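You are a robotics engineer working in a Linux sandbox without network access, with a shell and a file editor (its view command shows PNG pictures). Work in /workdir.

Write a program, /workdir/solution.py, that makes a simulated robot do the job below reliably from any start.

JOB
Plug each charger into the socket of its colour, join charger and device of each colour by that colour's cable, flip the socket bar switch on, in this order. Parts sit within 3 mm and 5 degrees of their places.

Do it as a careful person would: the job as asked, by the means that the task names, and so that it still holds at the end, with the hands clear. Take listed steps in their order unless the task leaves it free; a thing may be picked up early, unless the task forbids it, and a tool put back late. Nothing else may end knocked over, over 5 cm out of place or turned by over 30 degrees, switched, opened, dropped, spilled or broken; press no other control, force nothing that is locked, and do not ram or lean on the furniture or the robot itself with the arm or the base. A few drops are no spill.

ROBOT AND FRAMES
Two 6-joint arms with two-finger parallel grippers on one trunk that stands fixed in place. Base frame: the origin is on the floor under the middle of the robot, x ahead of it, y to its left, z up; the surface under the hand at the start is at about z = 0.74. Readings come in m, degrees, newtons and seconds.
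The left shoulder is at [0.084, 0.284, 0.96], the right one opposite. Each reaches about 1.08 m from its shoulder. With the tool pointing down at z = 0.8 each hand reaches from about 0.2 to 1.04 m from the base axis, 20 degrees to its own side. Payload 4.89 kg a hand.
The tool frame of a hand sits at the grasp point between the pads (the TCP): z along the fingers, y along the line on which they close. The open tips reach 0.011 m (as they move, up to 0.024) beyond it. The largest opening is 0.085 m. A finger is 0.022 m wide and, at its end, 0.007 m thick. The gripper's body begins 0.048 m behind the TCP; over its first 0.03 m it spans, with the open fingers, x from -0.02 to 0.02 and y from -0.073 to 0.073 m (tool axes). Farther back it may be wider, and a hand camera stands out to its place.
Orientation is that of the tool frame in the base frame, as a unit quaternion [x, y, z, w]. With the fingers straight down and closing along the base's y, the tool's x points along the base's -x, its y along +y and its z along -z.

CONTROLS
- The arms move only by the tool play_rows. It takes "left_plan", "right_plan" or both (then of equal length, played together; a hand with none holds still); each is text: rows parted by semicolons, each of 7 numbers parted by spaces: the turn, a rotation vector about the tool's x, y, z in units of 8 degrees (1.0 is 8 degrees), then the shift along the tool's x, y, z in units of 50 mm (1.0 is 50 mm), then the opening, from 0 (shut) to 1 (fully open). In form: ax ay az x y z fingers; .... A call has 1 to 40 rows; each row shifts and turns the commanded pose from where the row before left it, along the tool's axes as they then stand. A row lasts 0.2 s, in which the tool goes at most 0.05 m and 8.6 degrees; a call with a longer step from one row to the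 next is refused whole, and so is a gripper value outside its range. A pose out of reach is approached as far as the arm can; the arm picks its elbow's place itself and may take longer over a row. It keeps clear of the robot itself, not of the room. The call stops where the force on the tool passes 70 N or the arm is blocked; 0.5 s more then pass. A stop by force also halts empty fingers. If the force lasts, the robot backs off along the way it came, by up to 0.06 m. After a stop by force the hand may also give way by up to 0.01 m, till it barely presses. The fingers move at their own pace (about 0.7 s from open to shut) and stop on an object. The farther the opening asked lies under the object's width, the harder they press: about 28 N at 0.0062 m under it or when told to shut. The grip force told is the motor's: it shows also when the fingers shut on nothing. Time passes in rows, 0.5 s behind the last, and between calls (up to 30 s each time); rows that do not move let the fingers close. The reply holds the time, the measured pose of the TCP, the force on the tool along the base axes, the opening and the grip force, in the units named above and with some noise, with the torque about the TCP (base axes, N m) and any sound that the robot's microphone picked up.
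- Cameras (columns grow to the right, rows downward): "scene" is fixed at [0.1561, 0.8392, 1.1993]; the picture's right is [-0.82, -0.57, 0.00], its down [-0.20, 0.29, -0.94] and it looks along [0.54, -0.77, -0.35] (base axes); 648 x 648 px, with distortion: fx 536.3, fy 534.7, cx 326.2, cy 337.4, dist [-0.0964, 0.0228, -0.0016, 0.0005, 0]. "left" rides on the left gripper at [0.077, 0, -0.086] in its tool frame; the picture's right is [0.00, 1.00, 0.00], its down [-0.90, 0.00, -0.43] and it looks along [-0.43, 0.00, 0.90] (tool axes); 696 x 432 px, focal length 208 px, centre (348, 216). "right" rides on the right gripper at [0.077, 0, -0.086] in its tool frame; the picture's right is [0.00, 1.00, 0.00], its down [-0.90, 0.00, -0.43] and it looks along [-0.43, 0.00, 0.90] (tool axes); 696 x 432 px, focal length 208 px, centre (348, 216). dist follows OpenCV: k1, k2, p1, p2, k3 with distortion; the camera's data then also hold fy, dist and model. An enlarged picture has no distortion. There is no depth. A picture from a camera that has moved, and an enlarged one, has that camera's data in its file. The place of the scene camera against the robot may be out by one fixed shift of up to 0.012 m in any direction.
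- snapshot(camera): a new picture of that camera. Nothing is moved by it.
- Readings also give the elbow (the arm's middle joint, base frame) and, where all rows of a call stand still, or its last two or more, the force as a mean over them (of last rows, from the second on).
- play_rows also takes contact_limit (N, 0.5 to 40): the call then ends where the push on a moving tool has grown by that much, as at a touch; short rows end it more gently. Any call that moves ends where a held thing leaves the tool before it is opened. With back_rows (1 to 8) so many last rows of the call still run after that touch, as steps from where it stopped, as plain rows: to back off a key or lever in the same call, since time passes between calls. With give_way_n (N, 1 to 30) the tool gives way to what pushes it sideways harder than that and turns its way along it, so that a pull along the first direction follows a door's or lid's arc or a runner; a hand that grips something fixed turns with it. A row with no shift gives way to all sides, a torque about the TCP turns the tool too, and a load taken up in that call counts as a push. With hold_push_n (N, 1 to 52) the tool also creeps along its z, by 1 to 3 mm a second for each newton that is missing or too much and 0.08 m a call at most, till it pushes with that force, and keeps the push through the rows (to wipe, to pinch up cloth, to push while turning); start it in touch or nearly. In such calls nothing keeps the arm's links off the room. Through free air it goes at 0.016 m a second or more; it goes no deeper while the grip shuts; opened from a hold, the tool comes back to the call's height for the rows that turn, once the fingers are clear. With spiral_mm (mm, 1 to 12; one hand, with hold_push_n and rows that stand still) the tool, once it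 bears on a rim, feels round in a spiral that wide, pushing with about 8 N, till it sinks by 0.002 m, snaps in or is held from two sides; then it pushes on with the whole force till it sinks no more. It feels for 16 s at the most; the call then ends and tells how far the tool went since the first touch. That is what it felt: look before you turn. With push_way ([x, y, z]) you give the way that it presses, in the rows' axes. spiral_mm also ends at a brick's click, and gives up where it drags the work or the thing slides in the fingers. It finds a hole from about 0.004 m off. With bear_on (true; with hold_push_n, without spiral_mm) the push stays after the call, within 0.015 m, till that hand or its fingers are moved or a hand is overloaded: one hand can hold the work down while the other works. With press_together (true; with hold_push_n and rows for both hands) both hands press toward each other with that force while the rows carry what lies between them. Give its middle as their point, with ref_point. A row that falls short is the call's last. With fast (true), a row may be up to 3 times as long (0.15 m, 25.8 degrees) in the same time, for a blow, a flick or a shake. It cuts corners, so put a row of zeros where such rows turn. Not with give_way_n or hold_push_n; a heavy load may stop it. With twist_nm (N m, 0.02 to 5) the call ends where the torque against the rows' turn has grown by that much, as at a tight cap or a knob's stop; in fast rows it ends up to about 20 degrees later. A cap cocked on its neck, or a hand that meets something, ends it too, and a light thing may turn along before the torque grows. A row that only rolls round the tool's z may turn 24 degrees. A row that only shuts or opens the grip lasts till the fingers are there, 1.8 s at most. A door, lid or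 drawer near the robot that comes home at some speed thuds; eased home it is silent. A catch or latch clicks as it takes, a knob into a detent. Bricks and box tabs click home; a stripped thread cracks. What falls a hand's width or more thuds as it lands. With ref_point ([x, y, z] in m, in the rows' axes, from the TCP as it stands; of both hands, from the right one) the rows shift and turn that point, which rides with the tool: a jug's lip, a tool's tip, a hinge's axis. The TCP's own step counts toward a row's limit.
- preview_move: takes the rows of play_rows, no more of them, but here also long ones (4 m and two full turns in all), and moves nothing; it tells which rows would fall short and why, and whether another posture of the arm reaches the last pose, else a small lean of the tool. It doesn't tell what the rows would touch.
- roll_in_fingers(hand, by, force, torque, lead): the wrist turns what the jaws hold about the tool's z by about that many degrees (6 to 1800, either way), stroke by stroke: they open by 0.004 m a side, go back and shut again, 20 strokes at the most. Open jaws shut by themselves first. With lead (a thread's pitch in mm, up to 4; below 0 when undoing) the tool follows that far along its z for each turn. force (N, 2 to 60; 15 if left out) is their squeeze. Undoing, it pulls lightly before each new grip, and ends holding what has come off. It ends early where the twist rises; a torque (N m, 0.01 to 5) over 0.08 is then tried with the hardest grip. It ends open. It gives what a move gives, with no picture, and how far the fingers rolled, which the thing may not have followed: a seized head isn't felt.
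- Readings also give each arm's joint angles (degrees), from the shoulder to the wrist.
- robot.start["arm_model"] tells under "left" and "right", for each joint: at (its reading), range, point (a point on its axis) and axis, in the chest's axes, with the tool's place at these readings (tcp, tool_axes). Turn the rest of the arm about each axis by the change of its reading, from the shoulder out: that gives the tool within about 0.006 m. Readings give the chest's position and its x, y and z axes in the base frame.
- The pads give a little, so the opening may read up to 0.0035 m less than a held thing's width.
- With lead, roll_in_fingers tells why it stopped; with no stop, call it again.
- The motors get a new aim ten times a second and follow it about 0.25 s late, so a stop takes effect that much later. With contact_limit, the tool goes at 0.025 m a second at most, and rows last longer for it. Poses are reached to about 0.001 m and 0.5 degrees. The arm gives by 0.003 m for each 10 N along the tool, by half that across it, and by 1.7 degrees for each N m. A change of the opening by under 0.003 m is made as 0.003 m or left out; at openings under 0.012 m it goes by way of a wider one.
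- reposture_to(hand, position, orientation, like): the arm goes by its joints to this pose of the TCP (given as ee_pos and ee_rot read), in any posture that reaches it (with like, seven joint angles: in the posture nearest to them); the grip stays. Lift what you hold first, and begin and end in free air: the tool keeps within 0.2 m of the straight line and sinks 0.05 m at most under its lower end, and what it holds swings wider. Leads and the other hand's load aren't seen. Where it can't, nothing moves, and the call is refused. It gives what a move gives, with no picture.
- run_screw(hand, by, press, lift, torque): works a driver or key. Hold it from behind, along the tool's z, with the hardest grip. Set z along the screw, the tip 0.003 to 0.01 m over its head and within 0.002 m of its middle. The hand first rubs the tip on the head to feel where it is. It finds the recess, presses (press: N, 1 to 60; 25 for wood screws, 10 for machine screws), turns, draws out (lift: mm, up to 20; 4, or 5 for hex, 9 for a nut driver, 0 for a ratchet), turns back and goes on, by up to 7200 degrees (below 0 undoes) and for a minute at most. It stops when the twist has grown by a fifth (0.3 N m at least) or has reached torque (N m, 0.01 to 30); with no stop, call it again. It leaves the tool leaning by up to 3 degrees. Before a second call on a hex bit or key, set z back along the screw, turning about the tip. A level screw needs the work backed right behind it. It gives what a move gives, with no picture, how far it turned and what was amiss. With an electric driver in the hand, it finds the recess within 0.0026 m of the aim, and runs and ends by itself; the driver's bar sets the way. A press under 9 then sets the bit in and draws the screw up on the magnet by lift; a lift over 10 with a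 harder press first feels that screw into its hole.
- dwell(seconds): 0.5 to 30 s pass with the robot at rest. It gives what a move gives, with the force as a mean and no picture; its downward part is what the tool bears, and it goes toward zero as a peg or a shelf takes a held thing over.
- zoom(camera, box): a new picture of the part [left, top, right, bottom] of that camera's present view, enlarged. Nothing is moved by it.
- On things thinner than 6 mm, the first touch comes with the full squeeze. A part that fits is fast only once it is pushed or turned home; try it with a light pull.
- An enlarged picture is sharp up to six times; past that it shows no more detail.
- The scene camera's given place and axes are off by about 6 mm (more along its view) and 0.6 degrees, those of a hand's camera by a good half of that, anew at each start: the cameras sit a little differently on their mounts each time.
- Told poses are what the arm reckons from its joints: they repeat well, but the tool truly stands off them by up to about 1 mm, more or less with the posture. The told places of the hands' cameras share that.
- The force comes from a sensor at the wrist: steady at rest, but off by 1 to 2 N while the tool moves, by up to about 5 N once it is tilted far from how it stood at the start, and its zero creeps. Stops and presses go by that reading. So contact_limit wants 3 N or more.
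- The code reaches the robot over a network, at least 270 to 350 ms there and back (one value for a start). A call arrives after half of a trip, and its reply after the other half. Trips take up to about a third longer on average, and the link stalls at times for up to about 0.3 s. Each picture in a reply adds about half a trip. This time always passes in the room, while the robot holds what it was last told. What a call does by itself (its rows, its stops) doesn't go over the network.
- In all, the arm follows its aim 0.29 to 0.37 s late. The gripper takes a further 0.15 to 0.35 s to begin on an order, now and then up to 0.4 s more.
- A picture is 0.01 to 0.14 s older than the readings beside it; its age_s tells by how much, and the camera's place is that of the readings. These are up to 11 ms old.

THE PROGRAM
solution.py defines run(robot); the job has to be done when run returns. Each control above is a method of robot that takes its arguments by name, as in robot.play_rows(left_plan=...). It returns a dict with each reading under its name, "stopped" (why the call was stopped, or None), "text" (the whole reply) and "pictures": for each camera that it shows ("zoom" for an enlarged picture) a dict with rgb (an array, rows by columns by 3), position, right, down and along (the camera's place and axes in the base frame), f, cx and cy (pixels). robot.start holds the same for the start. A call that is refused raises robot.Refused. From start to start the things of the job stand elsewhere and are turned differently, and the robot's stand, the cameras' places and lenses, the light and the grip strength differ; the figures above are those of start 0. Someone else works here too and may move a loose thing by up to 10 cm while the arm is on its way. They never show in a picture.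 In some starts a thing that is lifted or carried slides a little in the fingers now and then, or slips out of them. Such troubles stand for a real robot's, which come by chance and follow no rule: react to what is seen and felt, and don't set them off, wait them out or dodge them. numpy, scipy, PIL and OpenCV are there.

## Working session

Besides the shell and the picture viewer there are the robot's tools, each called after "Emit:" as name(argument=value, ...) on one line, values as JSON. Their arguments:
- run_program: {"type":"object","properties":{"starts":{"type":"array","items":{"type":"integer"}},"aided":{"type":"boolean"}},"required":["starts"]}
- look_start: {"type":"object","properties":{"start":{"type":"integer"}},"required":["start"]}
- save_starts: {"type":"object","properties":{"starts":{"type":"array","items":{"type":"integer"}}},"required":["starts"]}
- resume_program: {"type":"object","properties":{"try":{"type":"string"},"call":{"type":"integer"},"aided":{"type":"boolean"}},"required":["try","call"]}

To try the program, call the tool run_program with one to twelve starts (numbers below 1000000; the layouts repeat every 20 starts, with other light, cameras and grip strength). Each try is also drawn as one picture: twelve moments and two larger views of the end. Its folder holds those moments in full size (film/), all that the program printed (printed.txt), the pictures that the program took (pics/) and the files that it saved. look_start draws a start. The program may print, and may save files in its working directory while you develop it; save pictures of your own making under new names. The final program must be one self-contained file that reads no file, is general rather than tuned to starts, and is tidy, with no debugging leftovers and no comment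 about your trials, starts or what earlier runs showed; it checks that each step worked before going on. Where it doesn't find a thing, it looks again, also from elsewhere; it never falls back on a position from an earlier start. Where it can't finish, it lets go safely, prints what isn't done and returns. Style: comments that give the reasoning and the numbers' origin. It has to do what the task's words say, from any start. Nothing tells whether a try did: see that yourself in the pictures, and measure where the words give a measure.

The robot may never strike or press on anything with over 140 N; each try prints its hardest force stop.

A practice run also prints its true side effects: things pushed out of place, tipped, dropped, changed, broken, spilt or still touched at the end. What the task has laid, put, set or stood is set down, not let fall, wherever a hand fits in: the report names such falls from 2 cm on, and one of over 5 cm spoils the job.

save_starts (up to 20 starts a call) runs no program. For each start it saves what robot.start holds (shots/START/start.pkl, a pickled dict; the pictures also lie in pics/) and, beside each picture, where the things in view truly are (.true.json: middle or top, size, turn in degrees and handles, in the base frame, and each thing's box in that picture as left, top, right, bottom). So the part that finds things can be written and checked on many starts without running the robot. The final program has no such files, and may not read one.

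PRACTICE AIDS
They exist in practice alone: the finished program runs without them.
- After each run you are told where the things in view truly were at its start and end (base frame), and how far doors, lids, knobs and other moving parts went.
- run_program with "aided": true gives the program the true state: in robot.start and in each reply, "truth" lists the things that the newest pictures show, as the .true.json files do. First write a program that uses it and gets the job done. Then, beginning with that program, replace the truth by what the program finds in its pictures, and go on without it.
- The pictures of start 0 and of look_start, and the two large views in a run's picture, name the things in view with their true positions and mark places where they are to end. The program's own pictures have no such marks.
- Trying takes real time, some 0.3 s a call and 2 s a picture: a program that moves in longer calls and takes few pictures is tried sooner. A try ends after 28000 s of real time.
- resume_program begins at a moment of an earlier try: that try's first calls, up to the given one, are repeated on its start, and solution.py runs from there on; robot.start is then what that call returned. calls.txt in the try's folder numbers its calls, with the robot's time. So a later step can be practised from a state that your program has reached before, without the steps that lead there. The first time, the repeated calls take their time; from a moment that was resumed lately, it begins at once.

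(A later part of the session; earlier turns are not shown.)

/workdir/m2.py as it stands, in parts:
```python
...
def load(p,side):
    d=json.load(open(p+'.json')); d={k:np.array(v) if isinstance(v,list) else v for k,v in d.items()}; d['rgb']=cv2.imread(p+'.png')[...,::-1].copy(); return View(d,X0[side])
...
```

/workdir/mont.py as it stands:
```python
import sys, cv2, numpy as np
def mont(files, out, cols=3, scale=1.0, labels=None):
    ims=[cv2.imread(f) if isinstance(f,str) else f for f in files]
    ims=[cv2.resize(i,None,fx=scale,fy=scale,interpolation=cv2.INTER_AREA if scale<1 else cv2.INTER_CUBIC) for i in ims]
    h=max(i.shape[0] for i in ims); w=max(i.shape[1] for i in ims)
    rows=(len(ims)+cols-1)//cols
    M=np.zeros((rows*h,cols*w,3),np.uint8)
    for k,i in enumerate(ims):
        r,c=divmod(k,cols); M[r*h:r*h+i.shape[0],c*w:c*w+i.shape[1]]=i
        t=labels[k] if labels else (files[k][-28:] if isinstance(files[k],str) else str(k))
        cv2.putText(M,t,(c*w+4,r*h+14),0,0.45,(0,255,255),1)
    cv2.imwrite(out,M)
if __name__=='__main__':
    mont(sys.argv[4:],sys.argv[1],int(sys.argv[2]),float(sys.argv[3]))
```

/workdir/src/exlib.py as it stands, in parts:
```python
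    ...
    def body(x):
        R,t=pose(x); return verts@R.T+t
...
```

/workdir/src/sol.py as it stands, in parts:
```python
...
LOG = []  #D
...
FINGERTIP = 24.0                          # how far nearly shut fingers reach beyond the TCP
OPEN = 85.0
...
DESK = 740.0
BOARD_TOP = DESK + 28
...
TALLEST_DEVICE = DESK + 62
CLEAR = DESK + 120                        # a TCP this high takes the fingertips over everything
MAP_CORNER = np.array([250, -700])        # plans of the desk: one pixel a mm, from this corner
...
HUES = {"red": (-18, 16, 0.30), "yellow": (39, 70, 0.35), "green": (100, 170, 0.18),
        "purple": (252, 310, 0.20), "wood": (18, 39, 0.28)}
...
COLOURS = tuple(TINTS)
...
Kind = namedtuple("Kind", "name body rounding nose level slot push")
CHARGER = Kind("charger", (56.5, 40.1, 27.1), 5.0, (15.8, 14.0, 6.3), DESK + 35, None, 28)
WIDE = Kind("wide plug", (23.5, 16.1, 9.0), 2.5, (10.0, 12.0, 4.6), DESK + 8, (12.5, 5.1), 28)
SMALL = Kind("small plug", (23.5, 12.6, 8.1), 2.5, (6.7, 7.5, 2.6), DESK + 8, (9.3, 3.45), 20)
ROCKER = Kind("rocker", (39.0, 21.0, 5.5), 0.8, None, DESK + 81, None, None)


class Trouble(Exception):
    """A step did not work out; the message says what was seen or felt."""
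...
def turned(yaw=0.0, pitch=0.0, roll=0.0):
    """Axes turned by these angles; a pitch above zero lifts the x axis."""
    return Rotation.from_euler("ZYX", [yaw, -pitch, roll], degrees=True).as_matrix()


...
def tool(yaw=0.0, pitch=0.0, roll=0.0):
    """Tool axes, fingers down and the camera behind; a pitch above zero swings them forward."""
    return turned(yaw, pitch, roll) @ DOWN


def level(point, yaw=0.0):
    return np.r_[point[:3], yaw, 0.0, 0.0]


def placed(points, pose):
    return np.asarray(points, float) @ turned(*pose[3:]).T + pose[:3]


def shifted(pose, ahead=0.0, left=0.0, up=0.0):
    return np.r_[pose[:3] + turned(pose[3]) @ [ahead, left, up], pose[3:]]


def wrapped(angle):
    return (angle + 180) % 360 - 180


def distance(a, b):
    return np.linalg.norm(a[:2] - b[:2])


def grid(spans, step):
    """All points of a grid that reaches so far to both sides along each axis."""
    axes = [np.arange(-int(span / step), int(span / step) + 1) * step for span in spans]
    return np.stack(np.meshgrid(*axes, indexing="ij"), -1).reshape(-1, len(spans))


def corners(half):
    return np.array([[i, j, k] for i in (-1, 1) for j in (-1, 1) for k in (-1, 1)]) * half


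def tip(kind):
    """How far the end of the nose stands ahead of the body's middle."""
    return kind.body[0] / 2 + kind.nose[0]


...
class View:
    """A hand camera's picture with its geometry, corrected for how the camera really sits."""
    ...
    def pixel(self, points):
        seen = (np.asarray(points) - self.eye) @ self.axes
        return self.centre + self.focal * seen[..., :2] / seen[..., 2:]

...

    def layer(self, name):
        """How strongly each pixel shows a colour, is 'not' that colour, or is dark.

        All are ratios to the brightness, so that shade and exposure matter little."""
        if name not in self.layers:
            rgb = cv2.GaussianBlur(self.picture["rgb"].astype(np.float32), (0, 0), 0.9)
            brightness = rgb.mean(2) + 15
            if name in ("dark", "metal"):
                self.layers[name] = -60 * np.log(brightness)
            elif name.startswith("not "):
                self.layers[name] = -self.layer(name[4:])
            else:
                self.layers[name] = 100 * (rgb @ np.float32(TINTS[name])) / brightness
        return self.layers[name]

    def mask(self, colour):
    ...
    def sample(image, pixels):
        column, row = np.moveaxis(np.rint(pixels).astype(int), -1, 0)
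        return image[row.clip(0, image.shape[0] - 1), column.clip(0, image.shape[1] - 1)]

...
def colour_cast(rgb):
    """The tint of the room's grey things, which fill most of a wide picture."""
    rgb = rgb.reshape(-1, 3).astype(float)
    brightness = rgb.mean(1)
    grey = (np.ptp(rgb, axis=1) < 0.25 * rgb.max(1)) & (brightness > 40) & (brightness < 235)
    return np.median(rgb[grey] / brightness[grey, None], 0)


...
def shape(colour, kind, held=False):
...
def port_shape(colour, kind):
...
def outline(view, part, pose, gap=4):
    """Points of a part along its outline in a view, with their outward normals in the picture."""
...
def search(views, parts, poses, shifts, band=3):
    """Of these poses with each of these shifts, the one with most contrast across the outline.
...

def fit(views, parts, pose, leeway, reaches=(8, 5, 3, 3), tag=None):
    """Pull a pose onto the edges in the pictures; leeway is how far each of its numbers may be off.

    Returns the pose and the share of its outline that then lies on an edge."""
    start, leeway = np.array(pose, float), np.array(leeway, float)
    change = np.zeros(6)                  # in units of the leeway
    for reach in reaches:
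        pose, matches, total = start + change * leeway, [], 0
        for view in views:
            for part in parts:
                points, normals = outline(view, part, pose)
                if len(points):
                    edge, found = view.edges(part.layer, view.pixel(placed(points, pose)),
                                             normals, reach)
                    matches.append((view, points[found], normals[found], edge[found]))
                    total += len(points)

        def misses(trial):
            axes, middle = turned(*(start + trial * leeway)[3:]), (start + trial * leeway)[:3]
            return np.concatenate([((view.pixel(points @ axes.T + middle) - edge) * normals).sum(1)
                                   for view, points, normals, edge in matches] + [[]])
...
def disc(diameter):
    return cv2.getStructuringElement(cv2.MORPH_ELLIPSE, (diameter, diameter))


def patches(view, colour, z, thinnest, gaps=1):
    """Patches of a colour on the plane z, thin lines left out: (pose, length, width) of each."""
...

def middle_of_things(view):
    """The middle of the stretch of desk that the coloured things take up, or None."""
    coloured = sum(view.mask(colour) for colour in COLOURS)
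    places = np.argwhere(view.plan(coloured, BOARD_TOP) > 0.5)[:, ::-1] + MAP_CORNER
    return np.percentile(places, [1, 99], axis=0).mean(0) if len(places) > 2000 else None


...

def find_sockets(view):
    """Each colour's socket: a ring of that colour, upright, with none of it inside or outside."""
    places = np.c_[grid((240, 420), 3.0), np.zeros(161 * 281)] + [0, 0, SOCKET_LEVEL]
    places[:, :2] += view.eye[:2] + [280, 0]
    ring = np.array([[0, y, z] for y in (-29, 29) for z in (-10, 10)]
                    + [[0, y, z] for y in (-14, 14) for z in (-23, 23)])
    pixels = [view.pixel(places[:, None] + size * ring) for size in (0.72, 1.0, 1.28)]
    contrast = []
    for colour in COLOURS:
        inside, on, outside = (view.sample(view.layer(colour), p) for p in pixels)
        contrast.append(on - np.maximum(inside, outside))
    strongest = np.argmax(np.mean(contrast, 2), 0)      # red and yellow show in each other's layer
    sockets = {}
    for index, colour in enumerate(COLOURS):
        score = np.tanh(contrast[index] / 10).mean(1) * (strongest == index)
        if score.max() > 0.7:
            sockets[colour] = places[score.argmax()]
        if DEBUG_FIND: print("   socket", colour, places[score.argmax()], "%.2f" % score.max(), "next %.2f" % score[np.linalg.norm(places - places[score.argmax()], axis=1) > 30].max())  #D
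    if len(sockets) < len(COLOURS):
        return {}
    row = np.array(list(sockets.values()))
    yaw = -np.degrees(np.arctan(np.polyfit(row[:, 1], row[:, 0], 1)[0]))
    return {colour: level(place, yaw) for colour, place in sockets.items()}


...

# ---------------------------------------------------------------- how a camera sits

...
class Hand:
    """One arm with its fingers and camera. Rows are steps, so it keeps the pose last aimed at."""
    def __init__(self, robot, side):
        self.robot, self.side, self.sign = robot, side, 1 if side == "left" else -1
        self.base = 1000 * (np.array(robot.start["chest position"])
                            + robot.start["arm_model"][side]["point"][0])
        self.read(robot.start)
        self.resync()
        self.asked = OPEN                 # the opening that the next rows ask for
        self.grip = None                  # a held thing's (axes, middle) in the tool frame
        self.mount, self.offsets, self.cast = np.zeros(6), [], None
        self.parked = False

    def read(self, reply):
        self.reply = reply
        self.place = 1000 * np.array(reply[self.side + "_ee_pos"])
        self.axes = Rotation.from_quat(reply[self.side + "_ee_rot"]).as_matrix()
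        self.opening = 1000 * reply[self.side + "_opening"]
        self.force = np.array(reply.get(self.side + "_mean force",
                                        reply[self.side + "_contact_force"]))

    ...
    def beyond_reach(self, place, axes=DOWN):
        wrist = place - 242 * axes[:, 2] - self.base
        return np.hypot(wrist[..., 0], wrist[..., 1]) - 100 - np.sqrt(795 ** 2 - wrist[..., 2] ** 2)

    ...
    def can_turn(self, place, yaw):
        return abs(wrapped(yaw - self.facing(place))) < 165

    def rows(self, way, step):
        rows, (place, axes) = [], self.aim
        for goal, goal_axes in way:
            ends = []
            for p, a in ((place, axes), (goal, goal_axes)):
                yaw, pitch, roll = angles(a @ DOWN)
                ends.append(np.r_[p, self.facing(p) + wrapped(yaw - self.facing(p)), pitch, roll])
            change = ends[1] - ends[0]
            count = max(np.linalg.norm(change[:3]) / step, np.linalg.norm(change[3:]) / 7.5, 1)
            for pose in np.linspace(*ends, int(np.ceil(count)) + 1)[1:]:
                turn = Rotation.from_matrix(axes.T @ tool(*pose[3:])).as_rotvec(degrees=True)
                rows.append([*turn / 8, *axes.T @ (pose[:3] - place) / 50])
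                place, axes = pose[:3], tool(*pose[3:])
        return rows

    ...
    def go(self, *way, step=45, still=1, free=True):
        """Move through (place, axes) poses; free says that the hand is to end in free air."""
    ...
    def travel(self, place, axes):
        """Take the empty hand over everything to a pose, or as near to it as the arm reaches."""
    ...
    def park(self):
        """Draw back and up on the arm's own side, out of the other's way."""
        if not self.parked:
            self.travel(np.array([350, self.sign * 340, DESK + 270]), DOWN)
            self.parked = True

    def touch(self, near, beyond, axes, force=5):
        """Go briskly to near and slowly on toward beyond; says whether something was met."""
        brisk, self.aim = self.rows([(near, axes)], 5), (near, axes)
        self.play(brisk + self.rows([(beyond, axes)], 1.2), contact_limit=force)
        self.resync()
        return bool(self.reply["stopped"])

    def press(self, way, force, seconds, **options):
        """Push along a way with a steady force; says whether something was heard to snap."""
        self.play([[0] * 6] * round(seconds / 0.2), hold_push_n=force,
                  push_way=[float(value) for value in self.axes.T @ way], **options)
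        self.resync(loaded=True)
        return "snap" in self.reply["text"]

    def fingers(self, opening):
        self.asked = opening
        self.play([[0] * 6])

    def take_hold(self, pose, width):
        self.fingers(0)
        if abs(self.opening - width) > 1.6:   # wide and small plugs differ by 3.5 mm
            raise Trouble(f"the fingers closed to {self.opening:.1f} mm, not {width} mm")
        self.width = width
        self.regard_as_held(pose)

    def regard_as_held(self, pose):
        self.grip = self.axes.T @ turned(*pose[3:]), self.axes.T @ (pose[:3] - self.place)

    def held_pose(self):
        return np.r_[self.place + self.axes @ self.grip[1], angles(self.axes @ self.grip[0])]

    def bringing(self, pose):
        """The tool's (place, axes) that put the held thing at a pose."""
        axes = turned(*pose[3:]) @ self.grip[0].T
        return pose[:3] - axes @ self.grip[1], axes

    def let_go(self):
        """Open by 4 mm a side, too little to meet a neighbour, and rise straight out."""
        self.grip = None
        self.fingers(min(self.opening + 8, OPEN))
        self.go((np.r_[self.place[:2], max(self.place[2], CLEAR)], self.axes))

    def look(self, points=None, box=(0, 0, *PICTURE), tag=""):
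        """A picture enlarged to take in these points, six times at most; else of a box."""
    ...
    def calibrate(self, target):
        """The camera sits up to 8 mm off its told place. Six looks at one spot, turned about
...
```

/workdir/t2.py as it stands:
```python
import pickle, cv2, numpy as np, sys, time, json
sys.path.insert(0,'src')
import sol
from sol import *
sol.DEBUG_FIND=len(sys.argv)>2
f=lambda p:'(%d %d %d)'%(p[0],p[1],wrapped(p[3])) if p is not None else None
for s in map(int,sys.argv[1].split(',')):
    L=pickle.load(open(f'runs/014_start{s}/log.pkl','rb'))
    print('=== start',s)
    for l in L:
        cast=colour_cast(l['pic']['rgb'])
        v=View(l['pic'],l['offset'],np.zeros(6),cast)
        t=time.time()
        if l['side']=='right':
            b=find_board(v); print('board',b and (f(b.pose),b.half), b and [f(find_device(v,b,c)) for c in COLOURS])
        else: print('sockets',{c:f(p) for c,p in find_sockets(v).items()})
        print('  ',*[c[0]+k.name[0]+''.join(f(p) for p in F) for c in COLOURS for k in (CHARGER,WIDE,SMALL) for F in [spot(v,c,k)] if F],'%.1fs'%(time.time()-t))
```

```bash
cd /workdir && python3 - <<'EOF'
s=open('src/sol.py').read()

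# --- fit: reach in mm
s=s.replace('''def fit(views, parts, pose, leeway, reaches=(8, 5, 3, 3), tag=None):
    """Pull a pose onto the edges in the pictures; leeway is how far each of its numbers may be off.

    Returns the pose and the share of its outline that then lies on an edge."""
    start, leeway = np.array(pose, float), np.array(leeway, float)
    change = np.zeros(6)                  # in units of the leeway
    for reach in reaches:
        pose, matches, total = start + change * leeway, [], 0
        for view in views:
            for part in parts:
                points, normals = outline(view, part, pose)
                if len(points):
''','''def fit(views, parts, pose, leeway, off, tag=None):
    """Pull a pose onto the edges in the pictures, which may at first lie so many mm off.

    leeway is how far each of the pose's numbers may be out. Returns the pose and the share of
    its outline that then lies on an edge."""
    start, leeway = np.array(pose, float), np.array(leeway, float)
    change = np.zeros(6)                  # in units of the leeway
    pixels_off = off * views[0].focal / np.linalg.norm(start[:3] - views[0].eye)
    for reach in [*np.geomspace(max(pixels_off, 4), 3, 4), 3]:
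        pose, matches, total = start + change * leeway, [], 0
        for view in views:
            for part in parts:
                points, normals = outline(view, part, pose)
                # Any edge passes for metal, so that counts only once the body is nearly right.
                if len(points) and (part.layer != "metal" or reach < 9):
''')

a=s.index("def middle_of_things"); b=s.index("def find_sockets")
s=s[:a]+'''def places_in(plan):
    return np.argwhere(plan)[:, ::-1] + MAP_CORNER


def middle_of_things(view, side):
    """The middle of the stretch that coloured things take up on one side of the desk, or None."""
    coloured = sum(view.mask(colour) for colour in COLOURS)
    plan = (view.plan(coloured, BOARD_TOP) > 0.5).astype(np.uint8)
    places = places_in(cv2.morphologyEx(plan, cv2.MORPH_OPEN, disc(7)))
    places = places[places[:, 1] * side > 0]
    return np.percentile(places, [1, 99], axis=0).mean(0) if len(places) > 2000 else None


# A rectangle on the desk: the pose of its middle, and half its length and width.
Area = namedtuple("Area", "pose half")


def within(area, points, margin=0.0):
    local = (points[..., :2] - area.pose[:2]) @ turned(area.pose[3])[:2, :2]
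    return (abs(local) < np.add(area.half, margin)).all(-1)


def find_board(view):
    """The devices' board, heading away from the robot. Its near side adds some 15 mm to it."""
    for pose, length, width in patches(view, "wood", BOARD_TOP, 3):
        if 300 < length < 480 and 150 < width < 240:
            pose[3] = wrapped(2 * (pose[3] + 90)) / 2
            return Area(pose, np.array([width, length]) / 2)
    return None


def find_rests(view, board):
    """Places on the board's far half with bare wood all round, wide enough for shut fingers."""
    bare = cv2.morphologyEx((view.plan(view.mask("wood"), BOARD_TOP) > 0.5).astype(np.uint8),
                            cv2.MORPH_CLOSE, disc(3))
    places = places_in(ndimage.distance_transform_edt(bare) > 15)
    return places[within(Area(shifted(board.pose, board.half[0]), board.half), places)]


def find_device(view, board, colour):
    """The middle of a device's near side, which holds its port."""
    plan = (view.plan(view.mask(colour), BOARD_TOP) > 0.5).astype(np.uint8)
    plan[plan > 0] = within(board, places_in(plan), 5)
    labels, count = ndimage.label(plan)
    if not count:
        return None
    # A phone shows only a rim of colour, so the largest patch counts with all that it encloses.
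    rim = np.argwhere(labels == 1 + np.bincount(labels[labels > 0] - 1).argmax())[:, ::-1]
    solid = cv2.fillConvexPoly(np.zeros_like(plan), cv2.convexHull(rim.astype(np.int32)), 1)
    axes = turned(board.pose[3])[:2, :2]
    local = places_in(solid) @ axes
    if len(local) < 1500:
        return None
    near = local[local[:, 0] < local[:, 0].min() + 12]
    front = axes @ [np.percentile(near[:, 0], 10), near[:, 1].mean()]
    return level(np.r_[front, BOARD_TOP + 10], board.pose[3])


def find_clearings(view):
    """Places on the desk with no colour and no edge within 28 mm: room for a plug and fingers."""
    shade = cv2.GaussianBlur(view.plan(view.layer("dark"), DESK + 4), (0, 0), 2)
    busy = np.hypot(*np.gradient(shade)) > 0.9
    busy |= view.plan(1 - sum(view.mask(colour) for colour in HUES), DESK + 4) < 0.5
    return places_in(ndimage.distance_transform_edt(~busy) > 28)


'''+s[b:]

old=s[s.index("    row = np.array(list(sockets.values()))"):s.index("# ---------------------------------------------------------------- how a camera sits")]
new='''    return in_a_row(sockets)


def in_a_row(sockets):
    """The sockets' poses, all heading square to the line through them."""
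    row = np.array(list(sockets.values()))
    yaw = -np.degrees(np.arctan(np.polyfit(row[:, 1], row[:, 0], 1)[0]))
    return {key: level(place, yaw) for key, place in sockets.items()}


DEBUG_FIND = False  #D
def spot(view, colour, kind):
    """Rough poses of the things of this colour and kind that lie in a view, the likeliest first."""
    length, width, height = kind.body
    plug, leeway, found = kind in PLUGS, [5, 5, 2, 10, 0, 0], []

    def cable_behind(way):
        rear = grid((4, 3, 0), 1.0) - (length / 2 + 8) * X
        return view.sample(view.mask(colour), view.pixel(placed(rear, way))).sum()

    def prongs_ahead(way):
        ahead = grid((3, 11, 0), 1.0) + [length / 2 + 10, 0, 3]
        shade = view.sample(view.layer("dark"), view.pixel(placed(ahead, way)))
        return abs(np.diff(shade.reshape(7, -1).mean(0))).sum()

    # Cables are 4 mm thick and letters 9 mm high; seen at a slant, a thing's sides add to its size.
    for pose, long, short in patches(view, colour, kind.level, 9 if plug else 15, 1 if plug else 11):
        if not (0.75 * length < long < 1.2 * length + 1.3 * height
                and 0.7 * width < short < 1.2 * width + 1.3 * height
                and view.shows(pose[:3] + corners([long / 2 + 6, long / 2 + 6, 0]))):
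            continue
        ways = [level(pose, wrapped(pose[3] + turn)) for turn in (0, 180, 90, 270)]
        if plug:
            pose = max(ways, key=cable_behind)
            fits = {other: fit([view], shape(colour, other), pose, leeway, 4) for other in PLUGS}
            if DEBUG_FIND: print("   plug", colour, pose, long, short, [(k.name, f[0], round(f[1], 2)) for k, f in fits.items()])  #D
            if max(fits, key=lambda other: fits[other][1]) is kind:
                found.append(fits[kind])
        else:
            pose, support = fit([view], shape(colour, kind), pose, leeway, 8)
            ways = [level(pose, wrapped(pose[3] + turn)) for turn in (0, 180)]
            if DEBUG_FIND: print("   thing", colour, pose, long, short, round(support, 2), [round(prongs_ahead(w)) for w in ways])  #D
            found.append((max(ways, key=prongs_ahead), support))
    return [pose for pose, support in sorted(found, key=lambda pair: -pair[1]) if support > 0.45]


'''
s=s.replace(old,new)
s=s.replace('''ROCKER = Kind("rocker", (39.0, 21.0, 5.5), 0.8, None, DESK + 81, None, None)
''','''ROCKER = Kind("rocker", (39.0, 21.0, 5.5), 0.8, None, DESK + 81, None, None)
PLUGS = WIDE, SMALL
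''')
s=s.replace('''    def layer(self, name):
''','''    def shows(self, points):
        pixels = self.pixel(points)
        return (pixels > 0).all() and (pixels < self.picture["rgb"].shape[1::-1]).all()

    def layer(self, name):
''')
s=s.replace('''        self.grip = None                  # a held thing's (axes, middle) in the tool frame
''','''        self.grip = None                  # a held thing's (axes, middle) in the tool frame
        self.width = 0.0                  # and the opening with which it was taken
''')
s=s.replace('''CLEAR = DESK + 120 ''','''CARRY = DESK + 51                         # over tray rims and cables, yet only a short drop
CLEAR = DESK + 120 ''')
s=s.replace('''    def rows(self, way, step):''','''    def can_take(self, pose):
        return self.beyond_reach(pose[:3] + 25 * Z) < -5 and self.can_turn(pose, pose[3])

    def rows(self, way, step):''')

s+='''

# ---------------------------------------------------------------- the job

class Job:
    """What is known of the desk, and the steps of the work. A thing is a (colour, kind) pair."""

    def __init__(self, robot):
        self.left, self.right = Hand(robot, "left"), Hand(robot, "right")
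        self.middles = {}                 # hand: the middle of its half of the things
        self.board = self.rests = self.bar = None
        self.ports = {}                   # thing: the opening that it goes into
        self.loose = {}                   # thing: where it was last seen lying
        self.seated = {}                  # thing: where it sits, plugged in
        self.switched_on = False

    def other(self, hand):
        return self.right if hand is self.left else self.left

    def plugger(self, thing):
        """The hand that plugs a thing in. For a device, the other has to get round to the board."""
        if thing[1] is SMALL and self.ports[thing][1] < self.board.pose[1] + self.board.half[1] / 2:
            return self.right
        return self.left

    # Finding things.

    def get_bearings(self):
        for hand in self.left, self.right:
            for x, y in (540, 250), (420, 150), (660, 350):
                hand.travel(np.array([x, hand.sign * y, DESK + 340]), tool(0, 10))
                self.middles[hand] = middle_of_things(hand.look(tag="wide"), hand.sign)
                if self.middles[hand] is not None:
                    break
            else:
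                raise Trouble(f"nothing is to be seen on the {hand.side} of the desk")
        print("middles", *self.middles.values())  #D
        for hand in self.left, self.right:
            self.other(hand).park()
            self.retry(lambda turn: hand.calibrate(np.r_[self.middles[hand] - [40, 40 * turn], 765]))
        self.retry(self.survey_board)
        self.retry(self.survey_bar)

    @staticmethod
    def retry(step, times=3):
        """Do a step until it works; it is told which turn this is, so as to vary its way."""
        for turn in range(times):
            try:
                return step(turn)
            except Trouble as trouble:
                print("   trouble:", trouble)  #D
                if turn == times - 1:
                    raise trouble
        return None

    def overlook(self, hand, turn):
        """A picture of a hand's half of the desk, from another place at each turn."""
        self.other(hand).park()
        x, y = self.middles[hand] + [(0, 0), (70, 110 * hand.sign), (-90, -80 * hand.sign)][turn % 3]
        return hand.overlook(x, y)

    def survey_board(self, turn):
        view = self.overlook(self.right, turn)
        self.board = find_board(view) or self.board
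        devices = {(colour, SMALL): find_device(view, self.board, colour)
                   for colour in COLOURS if self.board and (colour, SMALL) not in self.seated}
        if not self.board or any(pose is None for pose in devices.values()):
            raise Trouble("the board with the devices is not to be seen")
        self.rests = find_rests(view, self.board)
        if not len(self.rests):
            raise Trouble("the board has no bare place to hold it by")
        self.ports.update(devices)
        print("board", self.board, *devices.values(), len(self.rests))  #D
        self.note_loose(view)

    def survey_bar(self, turn):
        view = self.overlook(self.left, turn)
        sockets = find_sockets(view)
        if not sockets:
            raise Trouble("the four sockets are not to be seen")
        self.ports.update({(colour, CHARGER): pose for colour, pose in sockets.items()})
        self.bar = np.mean(list(sockets.values()), 0)
        self.note_loose(view)
        # The close pictures give the bar's heading to a tenth of a degree.
        things = sorted(((colour, CHARGER) for colour in COLOURS), key=lambda t: self.ports[t][1])
        self.ports.update(in_a_row({thing: self.measure_port(self.left, thing) for thing in things}))
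        self.bar = np.mean([self.ports[thing] for thing in things], 0)

    def lying(self, view, thing):
        """Like spot, less the devices, socket frames and rocker, which have the same colours."""
        return [pose for pose in spot(view, *thing) if not within(self.board, pose, -10)
                and (self.bar is None or not within(Area(shifted(self.bar, 95), (100, 220)), pose))]

    def note_loose(self, view):
        for thing in THINGS:
            if thing not in self.seated and (found := self.lying(view, thing)):
                self.loose[thing] = found[0]
        print("loose", *[c[0] + k.name[0] + str(np.rint(p[:4]).astype(int)) for (c, k), p in self.loose.items()])  #D

    def seek(self, thing):
        """Look over the whole desk for a thing that is not where it was."""
        for turn in range(3):
            first = self.plugger(thing)
            for hand in first, self.other(first):
                self.note_loose(self.overlook(hand, turn))
                if thing in self.loose:
                    return
        raise Trouble(f"the {name(thing)} is not to be seen")

    def locate(self, hand, thing):
        """Measure a loose thing from both sides. Says False if it lies elsewhere than thought."""
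        guess, kind = self.loose.pop(thing), thing[1]

        def look_from(pose, side, spread):
            up = 92 if kind in PLUGS else 100     # it then shows above the fingers, at 0.2 mm a pixel
            hand.travel(shifted(pose, 0, side, up)[:3], tool(guess[3]))
            return hand.look(pose[:3] + corners([spread, spread, 0]), tag="lying")

        first = look_from(guess, -30, kind.body[0] + 22)
        found = self.lying(first, thing) or self.lying(hand.look(tag="around"), thing)
        if not found:
            print("   not there", name(thing))  #D
            return False
        pose = self.loose[thing] = min(found, key=lambda pose: distance(pose, guess))
        if not (first.shows(pose[:3] + corners([tip(kind), tip(kind), 0]))
                and abs(wrapped(pose[3] - guess[3])) < 25 and hand.can_take(pose)):
            print("   elsewhere", name(thing), pose)  #D
            return False
        # One picture leaves open how high it lies, say on a rim or a cable; the second tells.
        second, parts = look_from(pose, 30, tip(kind) + 12), shape(*thing)
        sight = (pose[:3] - first.eye) / (first.eye[2] - pose[2])
        pose = search([second], parts[:1], [pose], grid([26], 1.0) * sight)
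        pose, support = fit([first, second], parts, pose, [5, 5, 3, 5, 3, 3], 3, tag="lying")
        if support > 0.5:
            self.loose[thing] = pose
        return support > 0.5 and hand.can_take(pose)

    def measure_port(self, hand, thing):
        """Measure the opening that a thing goes into, from both sides and with empty fingers."""
        colour, kind = thing
        guess = self.ports[thing]
        doubt = {CHARGER: (8, 8, 3), WIDE: (2, 3, 3), SMALL: (8, 12, 10)}[kind]
        parts, views, hand.asked = port_shape(colour, kind), [], OPEN
        for side in -30, 30:
            place = shifted(guess, -55, side, 60 if kind is CHARGER else 45)[:3]
            hand.travel(place, tool(guess[3]))
            views.append(hand.look(guess[:3] + corners(parts[0].vertices.max(0) + doubt), tag="port"))
        pose = search(views, parts, [guess], grid(doubt, 1.0 if kind is CHARGER else 0.5))
        pose, support = fit(views, parts, pose, [3, 3, 3, 0, 0, 1], 1, tag="port")
        if support < 0.5:
            raise Trouble(f"the opening for the {name(thing)} is not to be seen")
        return level(pose, guess[3])

    # Handling.

    def pick(self, hand, thing, turn):
        pose, kind = self.loose[thing], thing[1]
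        width, axes = kind.body[1], tool(pose[3])
        if kind is CHARGER:
            # By its upper two thirds: the fingertips then stay clear of the tray.
            place, hand.asked = pose[:3] + 13 * Z, width + 22
            hand.go((place + 32 * Z, axes), step=25)
            blocked = hand.touch(place, place, axes, 8)
        else:
            # The pads are nearly as long as the body, so they keep 3 mm back from its front. The
            # fingertips feel for the floor and stay 1.2 mm over it, to take its whole height.
            place = shifted(pose, -3, 0, FINGERTIP - kind.body[2] / 2)[:3]
            hand.asked = width + (9, 5, 13)[turn % 3]
            hand.go((place + 18 * Z, axes), step=20)
            hand.touch(place + 4 * Z, place - 3 * Z, axes)
            print("   floor at", hand.place[2] - place[2])  #D
            blocked = hand.place[2] > place[2] + 3
            hand.go((np.r_[place[:2], max(hand.place[2] + 1.2, place[2] + 0.5)], axes))
        if blocked:
            raise Trouble(f"a finger met something beside the {name(thing)}")
        # The pads centre it and set it square; a pitch under 4 degrees is the pictures' noise.
        middle = pose[:3] - hand.axes[:, 1] * ((pose[:3] - hand.place) @ hand.axes[:, 1])
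        hand.take_hold(np.r_[middle, pose[3], pose[4] * (abs(pose[4]) > 4), 0], width)
        self.look_at_held(hand, thing, "taken")  #D

    def look_at_held(self, hand, thing, tag=None):  #D
        pose, kind = hand.held_pose(), thing[1]  #D
        view = hand.look(placed(corners([tip(kind) + 3, kind.body[1] / 2, kind.body[2] / 2]), pose), tag=tag)  #D
        fit([view], shape(*thing, held=True), pose, [3, 1, 0, 1, 4, 0], 2, tag=tag)  #D
        print("   believed", pose)  #D
#D
    def tall_things(self, but):
        chargers = [pose for thing, pose in {**self.loose, **self.seated}.items()
                    if thing[1] is CHARGER and thing != but]
        return [self.board, *(Area(pose, np.divide(CHARGER.body[:2], 2)) for pose in chargers)]

    def carry(self, hand, thing, goal):
        """Bring the held thing over a goal: low and round the tall things, else over them."""
        start, kind = hand.held_pose(), thing[1]
        (x0, y0), (x1, y1), back = start[:2], goal[:2], min(start[0], goal[0]) - 80
        for bends in [], [(x0, y1)], [(x1, y0)], [(back, y0), (back, y1)]:
            path, height = np.array([(x0, y0), *bends, (x1, y1)]), max(CARRY, start[2])
            passed = np.linspace(path[:-1], path[1:], 60).reshape(-1, 2)
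            if not any(within(area, passed, tip(kind) + 2).any() for area in self.tall_things(thing)):
                break
        else:
            path, height = path[[0, -1]], max(TALLEST_DEVICE + 8 + kind.body[2] / 2, start[2])
        print("   carry", path.ravel(), height)  #D
        way = [np.r_[x0, y0, height, start[3:]], *(level([*p, height], goal[3]) for p in path[1:])]
        hand.go(*map(hand.bringing, way), step=24)

    def lay_down(self, hand, thing, goal):
        """Set the held thing down at a goal, feeling for the surface, and let go."""
        self.carry(hand, thing, goal)
        place, axes = hand.bringing(goal)
        hand.touch(place + 4 * Z, place - 25 * Z, axes)
        self.loose[thing] = hand.held_pose()
        hand.let_go()

    def hand_over(self, hand, thing):
        """Move a thing that the other hand can't take to a clear place where it can."""
        taker, pose, port = self.other(hand), self.loose[thing], self.ports[thing]
        places = find_clearings(hand.overlook(pose[0] - 60, pose[1] + 60 * taker.sign))
        places = np.c_[places, np.full(len(places), thing[1].level)]
        good = np.maximum(*(one.beyond_reach(places + 25 * Z) for one in (hand, taker))) < -45
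        for area in self.tall_things(thing):
            good &= ~within(area, places, 70)
        if not good.any():
            raise Trouble(f"there is no room to pass the {name(thing)} to the other hand")
        place = places[good][np.linalg.norm(places[good] - pose[:3], axis=1).argmin()]
        # Heading for its port, it has its cable trailing behind.
        return level(place, np.degrees(np.arctan2(port[1] - place[1], port[0] - place[0])))

    def fetch(self, thing, turn):
        """Get a thing into the hand that plugs it in."""
        plugger = self.plugger(thing)
        for _ in range(7):
            if thing not in self.loose:
                self.seek(thing)
            hand = plugger if plugger.can_take(self.loose[thing]) else self.other(plugger)
            if not hand.can_take(self.loose[thing]):
                raise Trouble(f"the {name(thing)} lies out of reach")
            self.other(hand).park()
            goal = None if hand is plugger else self.hand_over(hand, thing)
            hand.asked = thing[1].body[1] + 22
            if self.locate(hand, thing):
                self.pick(hand, thing, turn)
                if hand is plugger:
                    return
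                self.lay_down(hand, thing, goal)
        raise Trouble(f"the {name(thing)} could not be made out")

    def hold_board(self, hand, port):
        """Bear down on bare wood behind the devices: loose, the board slides at a third of the
        push that a plug needs. The hand leans in from its own side to leave the other room."""
        axes = tool(self.board.pose[3] + hand.sign * 108, -38)
        places = np.c_[self.rests, np.full(len(self.rests), BOARD_TOP)] - axes @ [-11, 0, FINGERTIP]
        wanted = shifted(port, 135, hand.sign * 45)
        place = places[np.argmin(np.linalg.norm(places[:, :2] - wanted[:2], axis=1)
                                 + 10 * np.maximum(hand.beyond_reach(places, axes) + 5, 0))]
        print("   rest", place)  #D
        hand.asked = 0
        hand.go((np.array([place[0] - 40, hand.sign * 290, DESK + 210]), tool(hand.sign * 60)),
                (place + [0, hand.sign * 50, 90], axes), (place + 14 * Z, axes))
        if not hand.touch(place + 5 * Z, place - 7 * Z, axes) or hand.place[2] > place[2] + 6:
            raise Trouble("the fingers did not come to rest on the board")
        hand.press(-Z, 48, 0.6, bear_on=True)

    def leave_board(self, hand):
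        if not hand.parked:
            place, axes = hand.place, hand.axes
            hand.go((place + 20 * Z, axes), (place + [0, hand.sign * 50, 90], axes),
                    (np.array([place[0] - 40, hand.sign * 290, DESK + 210]), tool(hand.sign * 60)))
            hand.park()

    def take_aim(self, hand, thing):
        """See the held thing and its opening in one picture, which cancels the camera's errors.

        One picture can't tell how far off they are, so both keep the heights known so far.
        Returns the line of sight."""
        (colour, kind), pose, port = thing, hand.held_pose(), self.ports[thing]
        parts, opening = shape(colour, kind, held=True), port_shape(colour, kind)
        view = hand.look(np.r_[placed(parts[0].vertices, pose),
                               placed(opening[0].vertices + 4 * X, port)], tag="aim")
        pitches = [pose + [0, 0, 0, 0, pitch, 0] for pitch in range(-12, 13, 4)]
        pose = search([view], parts, pitches, grid((6, 0, 0), 0.4) @ turned(pose[3]).T)
        pose, support = fit([view], parts, pose, [3, 1, 0, 1, 4, 0], 1.2, tag="held")
        print("   believed", hand.held_pose())  #D
        if support < 0.4:
            raise Trouble(f"the {name(thing)} does not sit in the fingers as it should")
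        hand.regard_as_held(pose)
        if kind in PLUGS:                 # a charger hides its socket
            port = search([view], opening, [port], grid((3, 3, 0), 0.4))
            port, support = fit([view], opening, port, [2, 2, 0, 0, 0, 0], 0.8, tag="slot")
            if support < 0.4:
                raise Trouble(f"the opening for the {name(thing)} is not where it was")
            self.ports[thing] = port
        return placed(tip(kind) * X, pose) - view.eye

    def insert(self, hand, thing):
        kind = thing[1]
        way = turned(self.ports[thing][3])[:, 0]

        def before(gap):
            return hand.bringing(shifted(self.ports[thing], -tip(kind) - gap))

        def depth():
            print("   tip off", placed(tip(kind) * X, hand.held_pose()) - self.ports[thing][:3], hand.held_pose()[3:])  #D
            return (placed(tip(kind) * X, hand.held_pose()) - self.ports[thing][:3]) @ way

        for turn in range(5):
            sight = self.take_aim(hand, thing)
            hand.go(before(2.5), step=5)
            depth()  #D
            place, axes = before(-4)
            hand.touch(before(2.5)[0], place, axes, 4)
            met = depth()
            # Met well short of the face, it has slid down in the fingers: aim anew at once.
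            if met > -1.5 or turn == 4:
                snapped = met < 2 and hand.press(way, 9, 0.4, spiral_mm=2 + turn % 2 * 2)
                depth()  #D
                for force in kind.push, 1.3 * kind.push:
                    if not snapped or depth() < kind.nose[0] - 1:
                        snapped |= hand.press(way, force, 2.0)
                    if depth() < 2:
                        break
                hand.go((hand.place, hand.axes), free=False)
                if snapped and depth() > kind.nose[0] - 2.5:
                    return
            # Where it met the face tells how far along the line of sight it really is.
            if met < 2:
                pose = hand.held_pose()
                pose[:3] -= np.clip(met, -5, 2) * sight / (sight @ way)
                hand.regard_as_held(pose)
            hand.go((hand.place - way * (max(depth(), 0) + 3), hand.axes), before(9), step=5)
        raise Trouble(f"the {name(thing)} does not go in")

    def plug_in(self, thing, turn):
        colour, kind = thing
        hand, holder = self.plugger(thing), self.other(self.plugger(thing))
        print("=====", name(thing), turn, hand.side, "t", max(hand.reply["t"], holder.reply["t"]))  #D
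        try:
            holder.park()
            if kind is SMALL and turn > 0:
                self.survey_board(turn - 1)
                holder.park()
            if kind in PLUGS:
                self.ports[thing] = self.measure_port(hand, thing)
            self.fetch(thing, turn)
            # It comes in straight from far enough to clear the neighbours in their sockets.
            port = self.ports[thing]
            self.carry(hand, thing, shifted(port, -tip(kind) - (65 if kind is CHARGER else 35)))
            hand.go(hand.bringing(shifted(port, -tip(kind) - 25)),
                    hand.bringing(shifted(port, -tip(kind) - 9)), step=12)
            if kind is SMALL:
                self.hold_board(holder, port)
            self.insert(hand, thing)
            self.seated[thing] = hand.held_pose()
            del self.loose[thing]
            if kind is CHARGER:
                self.ports[colour, WIDE] = shifted(self.ports[thing], -CHARGER.body[0])
            hand.let_go()
        finally:
            if kind is SMALL and holder.asked == 0 and not holder.grip:
                self.leave_board(holder)
            for one in hand, holder:
                self.empty(one, thing)

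    def empty(self, hand, thing):
        """Put back what a hand still holds, and lift the hand clear."""
        try:
            if hand.grip:
                self.lay_down(hand, thing, level(self.loose[thing], self.loose[thing][3]))
        except Trouble:
            self.loose.pop(thing)
        if hand.grip or hand.place[2] < CLEAR - 50:
            hand.let_go()

    def next_thing(self):
        """Chargers first, the nearest to the bar leading. Then the plugs, sparing at first those
        whose cable would come to lie over another plug, and a cable's small end before its wide."""
        def rank(thing):
            colour, kind = thing
            if kind is CHARGER:
                return 0, -self.loose[thing][0] if thing in self.loose else 0
            if thing not in self.ports:
                return (2,)
            lane = Area(shifted(self.ports[thing], -100), (100, 60))
            covers = any(within(lane, pose) for other, pose in self.loose.items() if other != thing)
            return (1, covers, kind is WIDE and (colour, SMALL) not in self.seated, kind is WIDE,
                    distance(self.loose.get(thing, np.zeros(2)), self.ports[thing]))

        return min((thing for thing in THINGS if thing not in self.seated), key=rank)

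    def see_rocker(self, guess):
        views, hand = [], self.left
        hand.asked = OPEN
        for side in -30, 30:
            hand.travel(shifted(guess, -20, side, 62)[:3], tool(guess[3], 10))
            views.append(hand.look(guess[:3] + corners([42, 35, 0]), tag="rocker"))
        found = spot(views[0], "red", ROCKER)
        if not found:
            raise Trouble("the switch is not to be seen")
        pose, parts = level(found[0], guess[3]), shape("red", ROCKER)
        sight = (pose[:3] - views[0].eye) / (views[0].eye[2] - pose[2])
        pose = search(views, parts, [pose + [0, 0, 0, 0, pitch, 0] for pitch in (-6, 0, 6)],
                      (grid([8], 0.5) * sight + grid((3, 0, 0), 0.5)[:, None]).reshape(-1, 3))
        pose, support = fit(views, parts, pose, [3, 3, 3, 2, 8, 0], 1.5, tag="rocker")
        if support < 0.5:
            raise Trouble("the switch could not be made out")
        return pose

    def switch_on(self, turn):
        """The rocker sits on top of the bar's middle. Its far end is marked ON, and stands
        6 degrees up while it is off."""
        hand = self.left
        self.right.park()
        rocker = self.see_rocker(np.r_[shifted(self.bar, 24 + 10 * (turn % 2))[:2], ROCKER.level,
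                                       self.bar[3:]])
        if rocker[4] > -2:
            # Leaning forward, the fingers reach farther and press with their near edge alone.
            axes = tool(rocker[3], 20)
            place = placed([13, 0, ROCKER.body[2] / 2], rocker) - axes @ [11, 0, FINGERTIP]
            hand.asked = 0
            hand.go((place + 25 * Z, axes), still=3)
            hand.touch(place + 4 * Z, place - 12 * Z, axes, 10 + 6 * turn)
            hand.go((place + 30 * Z, axes))
            rocker = self.see_rocker(level(rocker, rocker[3]))
        if rocker[4] > -2:
            raise Trouble("the switch did not go over")
        self.switched_on = True

    def work(self):
        self.get_bearings()
        while len(self.seated) < len(THINGS):
            thing = self.next_thing()
            self.retry(lambda turn: self.plug_in(thing, turn), 4)
        self.retry(self.switch_on)


THINGS = [(colour, kind) for kind in (CHARGER, WIDE, SMALL) for colour in COLOURS]


def name(thing):
    return f"{thing[0]} {thing[1].name}"


def run(robot):
    job = Job(robot)
    try:
        job.work()
    except (Trouble, robot.Refused) as trouble:
        undone = [name(thing) for thing in THINGS if thing not in job.seated]
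        print(f"Stopped: {trouble}. Not done: {', '.join(undone + ['switch'])}.")
    finally:  #D
        pickle.dump(LOG, open("log.pkl", "wb"))  #D
    for hand in job.left, job.right:
        hand.park()
    print("END", job.switched_on, len(job.seated), max(job.left.reply["t"], job.right.reply["t"]), "\\n" + "." * 1500)  #D
'''
s=s.replace('''    def press(self, way, force, seconds, **options):''','''    def press(self, way, force, seconds, **options):''')
open('src/sol.py','w').write(s)
EOF
python3 t2.py 4,5,7,18,19 2>&1 | cut -c1-260
```

```text
=== start 4
sockets {'red': '(814 408 0)', 'yellow': '(811 183 0)', 'green': '(811 258 0)', 'purple': '(811 333 0)'}
   rc(684 359 7) rw(614 142 89)(883 10 -115) rs(653 140 89)(900 293 175) yc(590 346 7) gc(694 281 8) gw(530 142 89) gs(570 141 89) pc(601 268 7) 2.2s
board ('(789 -83 -2)', array([ 92.3, 193.1])) ['(722 64 -2)', '(709 -220 -2)', '(714 -125 -2)', '(718 -29 -2)']
   rs(657 136 90)(884 107 -9) yw(617 -226 89) ys(657 -227 89) pw(534 -226 90) ps(573 -226 90) 1.9s
=== start 5
sockets {'red': '(766 417 0)', 'yellow': '(766 183 0)', 'green': '(766 261 0)', 'purple': '(766 339 0)'}
   rc(594 352 0) rw(863 301 6)(560 141 89)(848 299 -174) rs(601 140 89)(888 313 -2) gc(594 272 0) gs(515 140 89) 2.0s
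board ('(738 -91 -1)', array([ 90.2, 193.6])) ['(666 53 -1)', '(660 -231 -1)', '(662 -135 -1)', '(665 -39 -1)']
   yc(692 -235 -90) yw(565 -226 89) ys(605 -226 89) ps(522 -226 89) 1.5s
=== start 7
sockets {'red': '(813 411 0)', 'yellow': '(816 183 0)', 'green': '(816 258 0)', 'purple': '(813 336 0)'}
   rc(697 342 -13) rw(613 140 89) rs(653 139 89) yc(603 362 -12) gc(679 264 -13) gw(528 141 90) gs(568 140 90) pc(587 285 -12) 1.7s
board ('(778 -86 0)', array([ 92.5, 196. ])) ['(703 59 0)', '(703 -229 0)', '(705 -133 0)', '(703 -36 0)']
   rw(870 108 137) rs(654 139 90)(784 116 179) yc(732 -232 -89) yw(613 -229 89) ys(654 -229 90) pw(529 -228 90) ps(569 -228 89) 1.7s
=== start 18
sockets {}
   rc(824 288 -10) rw(717 83 89) rs(757 84 90) yc(728 302 -10) gc(811 208 -11) gw(632 82 89) gs(672 84 90) pc(716 224 -7) 1.5s
board None None
   rw(713 93 89) rs(893 67 1)(753 93 89) yw(711 -279 88) ys(751 -279 89) gw(628 96 89) gs(668 93 89) pw(626 -278 89) ps(667 -279 88) 2.0s
=== start 19
sockets {'red': '(811 415 0)', 'yellow': '(811 187 0)', 'green': '(811 265 0)', 'purple': '(811 340 0)'}
   rc(687 345 1) rw(611 146 89) rs(651 146 89)(898 300 175) yc(591 342 1) gc(689 265 1) gw(528 146 90) gs(567 146 90) pc(594 263 1) 1.7s
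board ('(776 -83 0)', array([ 92.2, 195.1])) ['(703 62 0)', '(701 -225 0)', '(701 -128 0)', '(703 -32 0)']
   rs(654 143 89) yw(612 -224 89) ys(652 -224 89) pw(528 -223 89) ps(568 -223 89) 1.5s
```

```bash
cd /workdir && cat > t3.py <<'EOF'
import pickle, cv2, numpy as np, sys, time, json
sys.path.insert(0,'src')
from sol import *
from mont import mont
ims=[];lab=[]
for s in (4,6,10,14,19):
    L=pickle.load(open(f'runs/014_start{s}/log.pkl','rb'))
    l=L[1]
    cast=colour_cast(l['pic']['rgb'])
    v=View(l['pic'],l['offset'],np.zeros(6),cast)
    im=v.plan(v.picture['rgb'],DESK+4)[...,::-1].copy()
    p=find_clearings(v)-MAP_CORNER; im[p[:,1],p[:,0]]=(255,255,0)
    b=find_board(v)
    if b: p=find_rests(v,b)-MAP_CORNER; im[p[:,1],p[:,0]]=(255,0,255); print(s,len(p), p.min(0)+MAP_CORNER,p.max(0)+MAP_CORNER)
    ims.append(im[200:1000,200:750]); lab.append(str(s))
mont(ims,'v/a.png',5,.65,lab)
for d in ('013_start20','013_start40','013_start60','011_start20','011_start40'):
    print(d,[(i,l['tag']) for i,l in enumerate(pickle.load(open(f'runs/{d}/log.pkl','rb'))) if l['tag']!='cal'])
EOF
python3 t3.py
```

```text
4 6846 [ 784 -264] [869   7]
6 7091 [ 782 -268] [858   7]
19 7120 [ 776 -263] [853  11]
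013_start20 [(6, 'port'), (7, 'port'), (8, 'lying'), (9, 'lying'), (10, 'grip'), (11, 'hand'), (12, 'near'), (13, 'in'), (14, 'in'), (15, 'done'), (22, 'socket'), (23, 'socket'), (24, 'charger'), (25, 'charger'), (26, 'hand'), (27, 'seated'), (28, 'seated'), (29, 'key'), (30, 'lying'), (31, 'lying'), (32, 'grip'), (33, 'hand'), (34, 'near'), (35, 'in'), (36, 'near'), (37, 'in'), (38, 'near'), (39, 'in'), (40, 'in'), (41, 'done')]
013_start40 [(6, 'port'), (7, 'port'), (8, 'lying'), (9, 'lying'), (10, 'grip'), (11, 'hand'), (12, 'near'), (13, 'in'), (14, 'in'), (15, 'done'), (22, 'socket'), (23, 'socket'), (24, 'charger'), (25, 'charger'), (26, 'hand'), (27, 'seated'), (28, 'seated'), (29, 'key'), (30, 'lying'), (31, 'lying'), (32, 'grip'), (33, 'hand'), (34, 'near'), (35, 'in'), (36, 'near'), (37, 'in'), (38, 'in'), (39, 'done')]
013_start60 [(6, 'port'), (7, 'port'), (8, 'lying'), (9, 'lying'), (10, 'grip'), (11, 'hand'), (12, 'near'), (13, 'in'), (14, 'in'), (15, 'done'), (22, 'socket'), (23, 'socket'), (24, 'charger'), (25, 'charger'), (26, 'hand'), (27, 'seated'), (28, 'seated'), (29, 'key'), (30, 'lying'), (31, 'lying'), (32, 'grip'), (33, 'hand'), (34, 'near'), (35, 'in'), (36, 'near'), (37, 'in'), (38, 'near'), (39, 'in'), (40, 'in'), (41, 'done')]
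011_start20 [(6, 'port'), (7, 'port'), (8, 'lying'), (9, 'lying'), (10, 'grip'), (11, 'hand'), (12, 'in'), (13, 'done'), (20, 'socket'), (21, 'socket'), (22, 'switch'), (23, 'charger'), (24, 'charger'), (25, 'hand'), (26, 'seated'), (27, 'seated'), (28, 'lying'), (29, 'lying'), (30, 'grip'), (31, 'hand'), (32, 'in'), (33, 'done'), (34, 'switch'), (35, 'switch'), (36, 'switch')]
011_start40 [(6, 'port'), (7, 'port'), (8, 'lying'), (9, 'lying'), (10, 'grip'), (11, 'hand'), (12, 'in'), (13, 'done'), (20, 'socket'), (21, 'socket'), (22, 'switch'), (23, 'charger'), (24, 'charger'), (25, 'hand'), (26, 'seated'), (27, 'seated'), (28, 'lying'), (29, 'lying'), (30, 'grip'), (31, 'hand'), (32, 'in'), (33, 'done'), (34, 'switch'), (35, 'switch'), (36, 'switch')]
```

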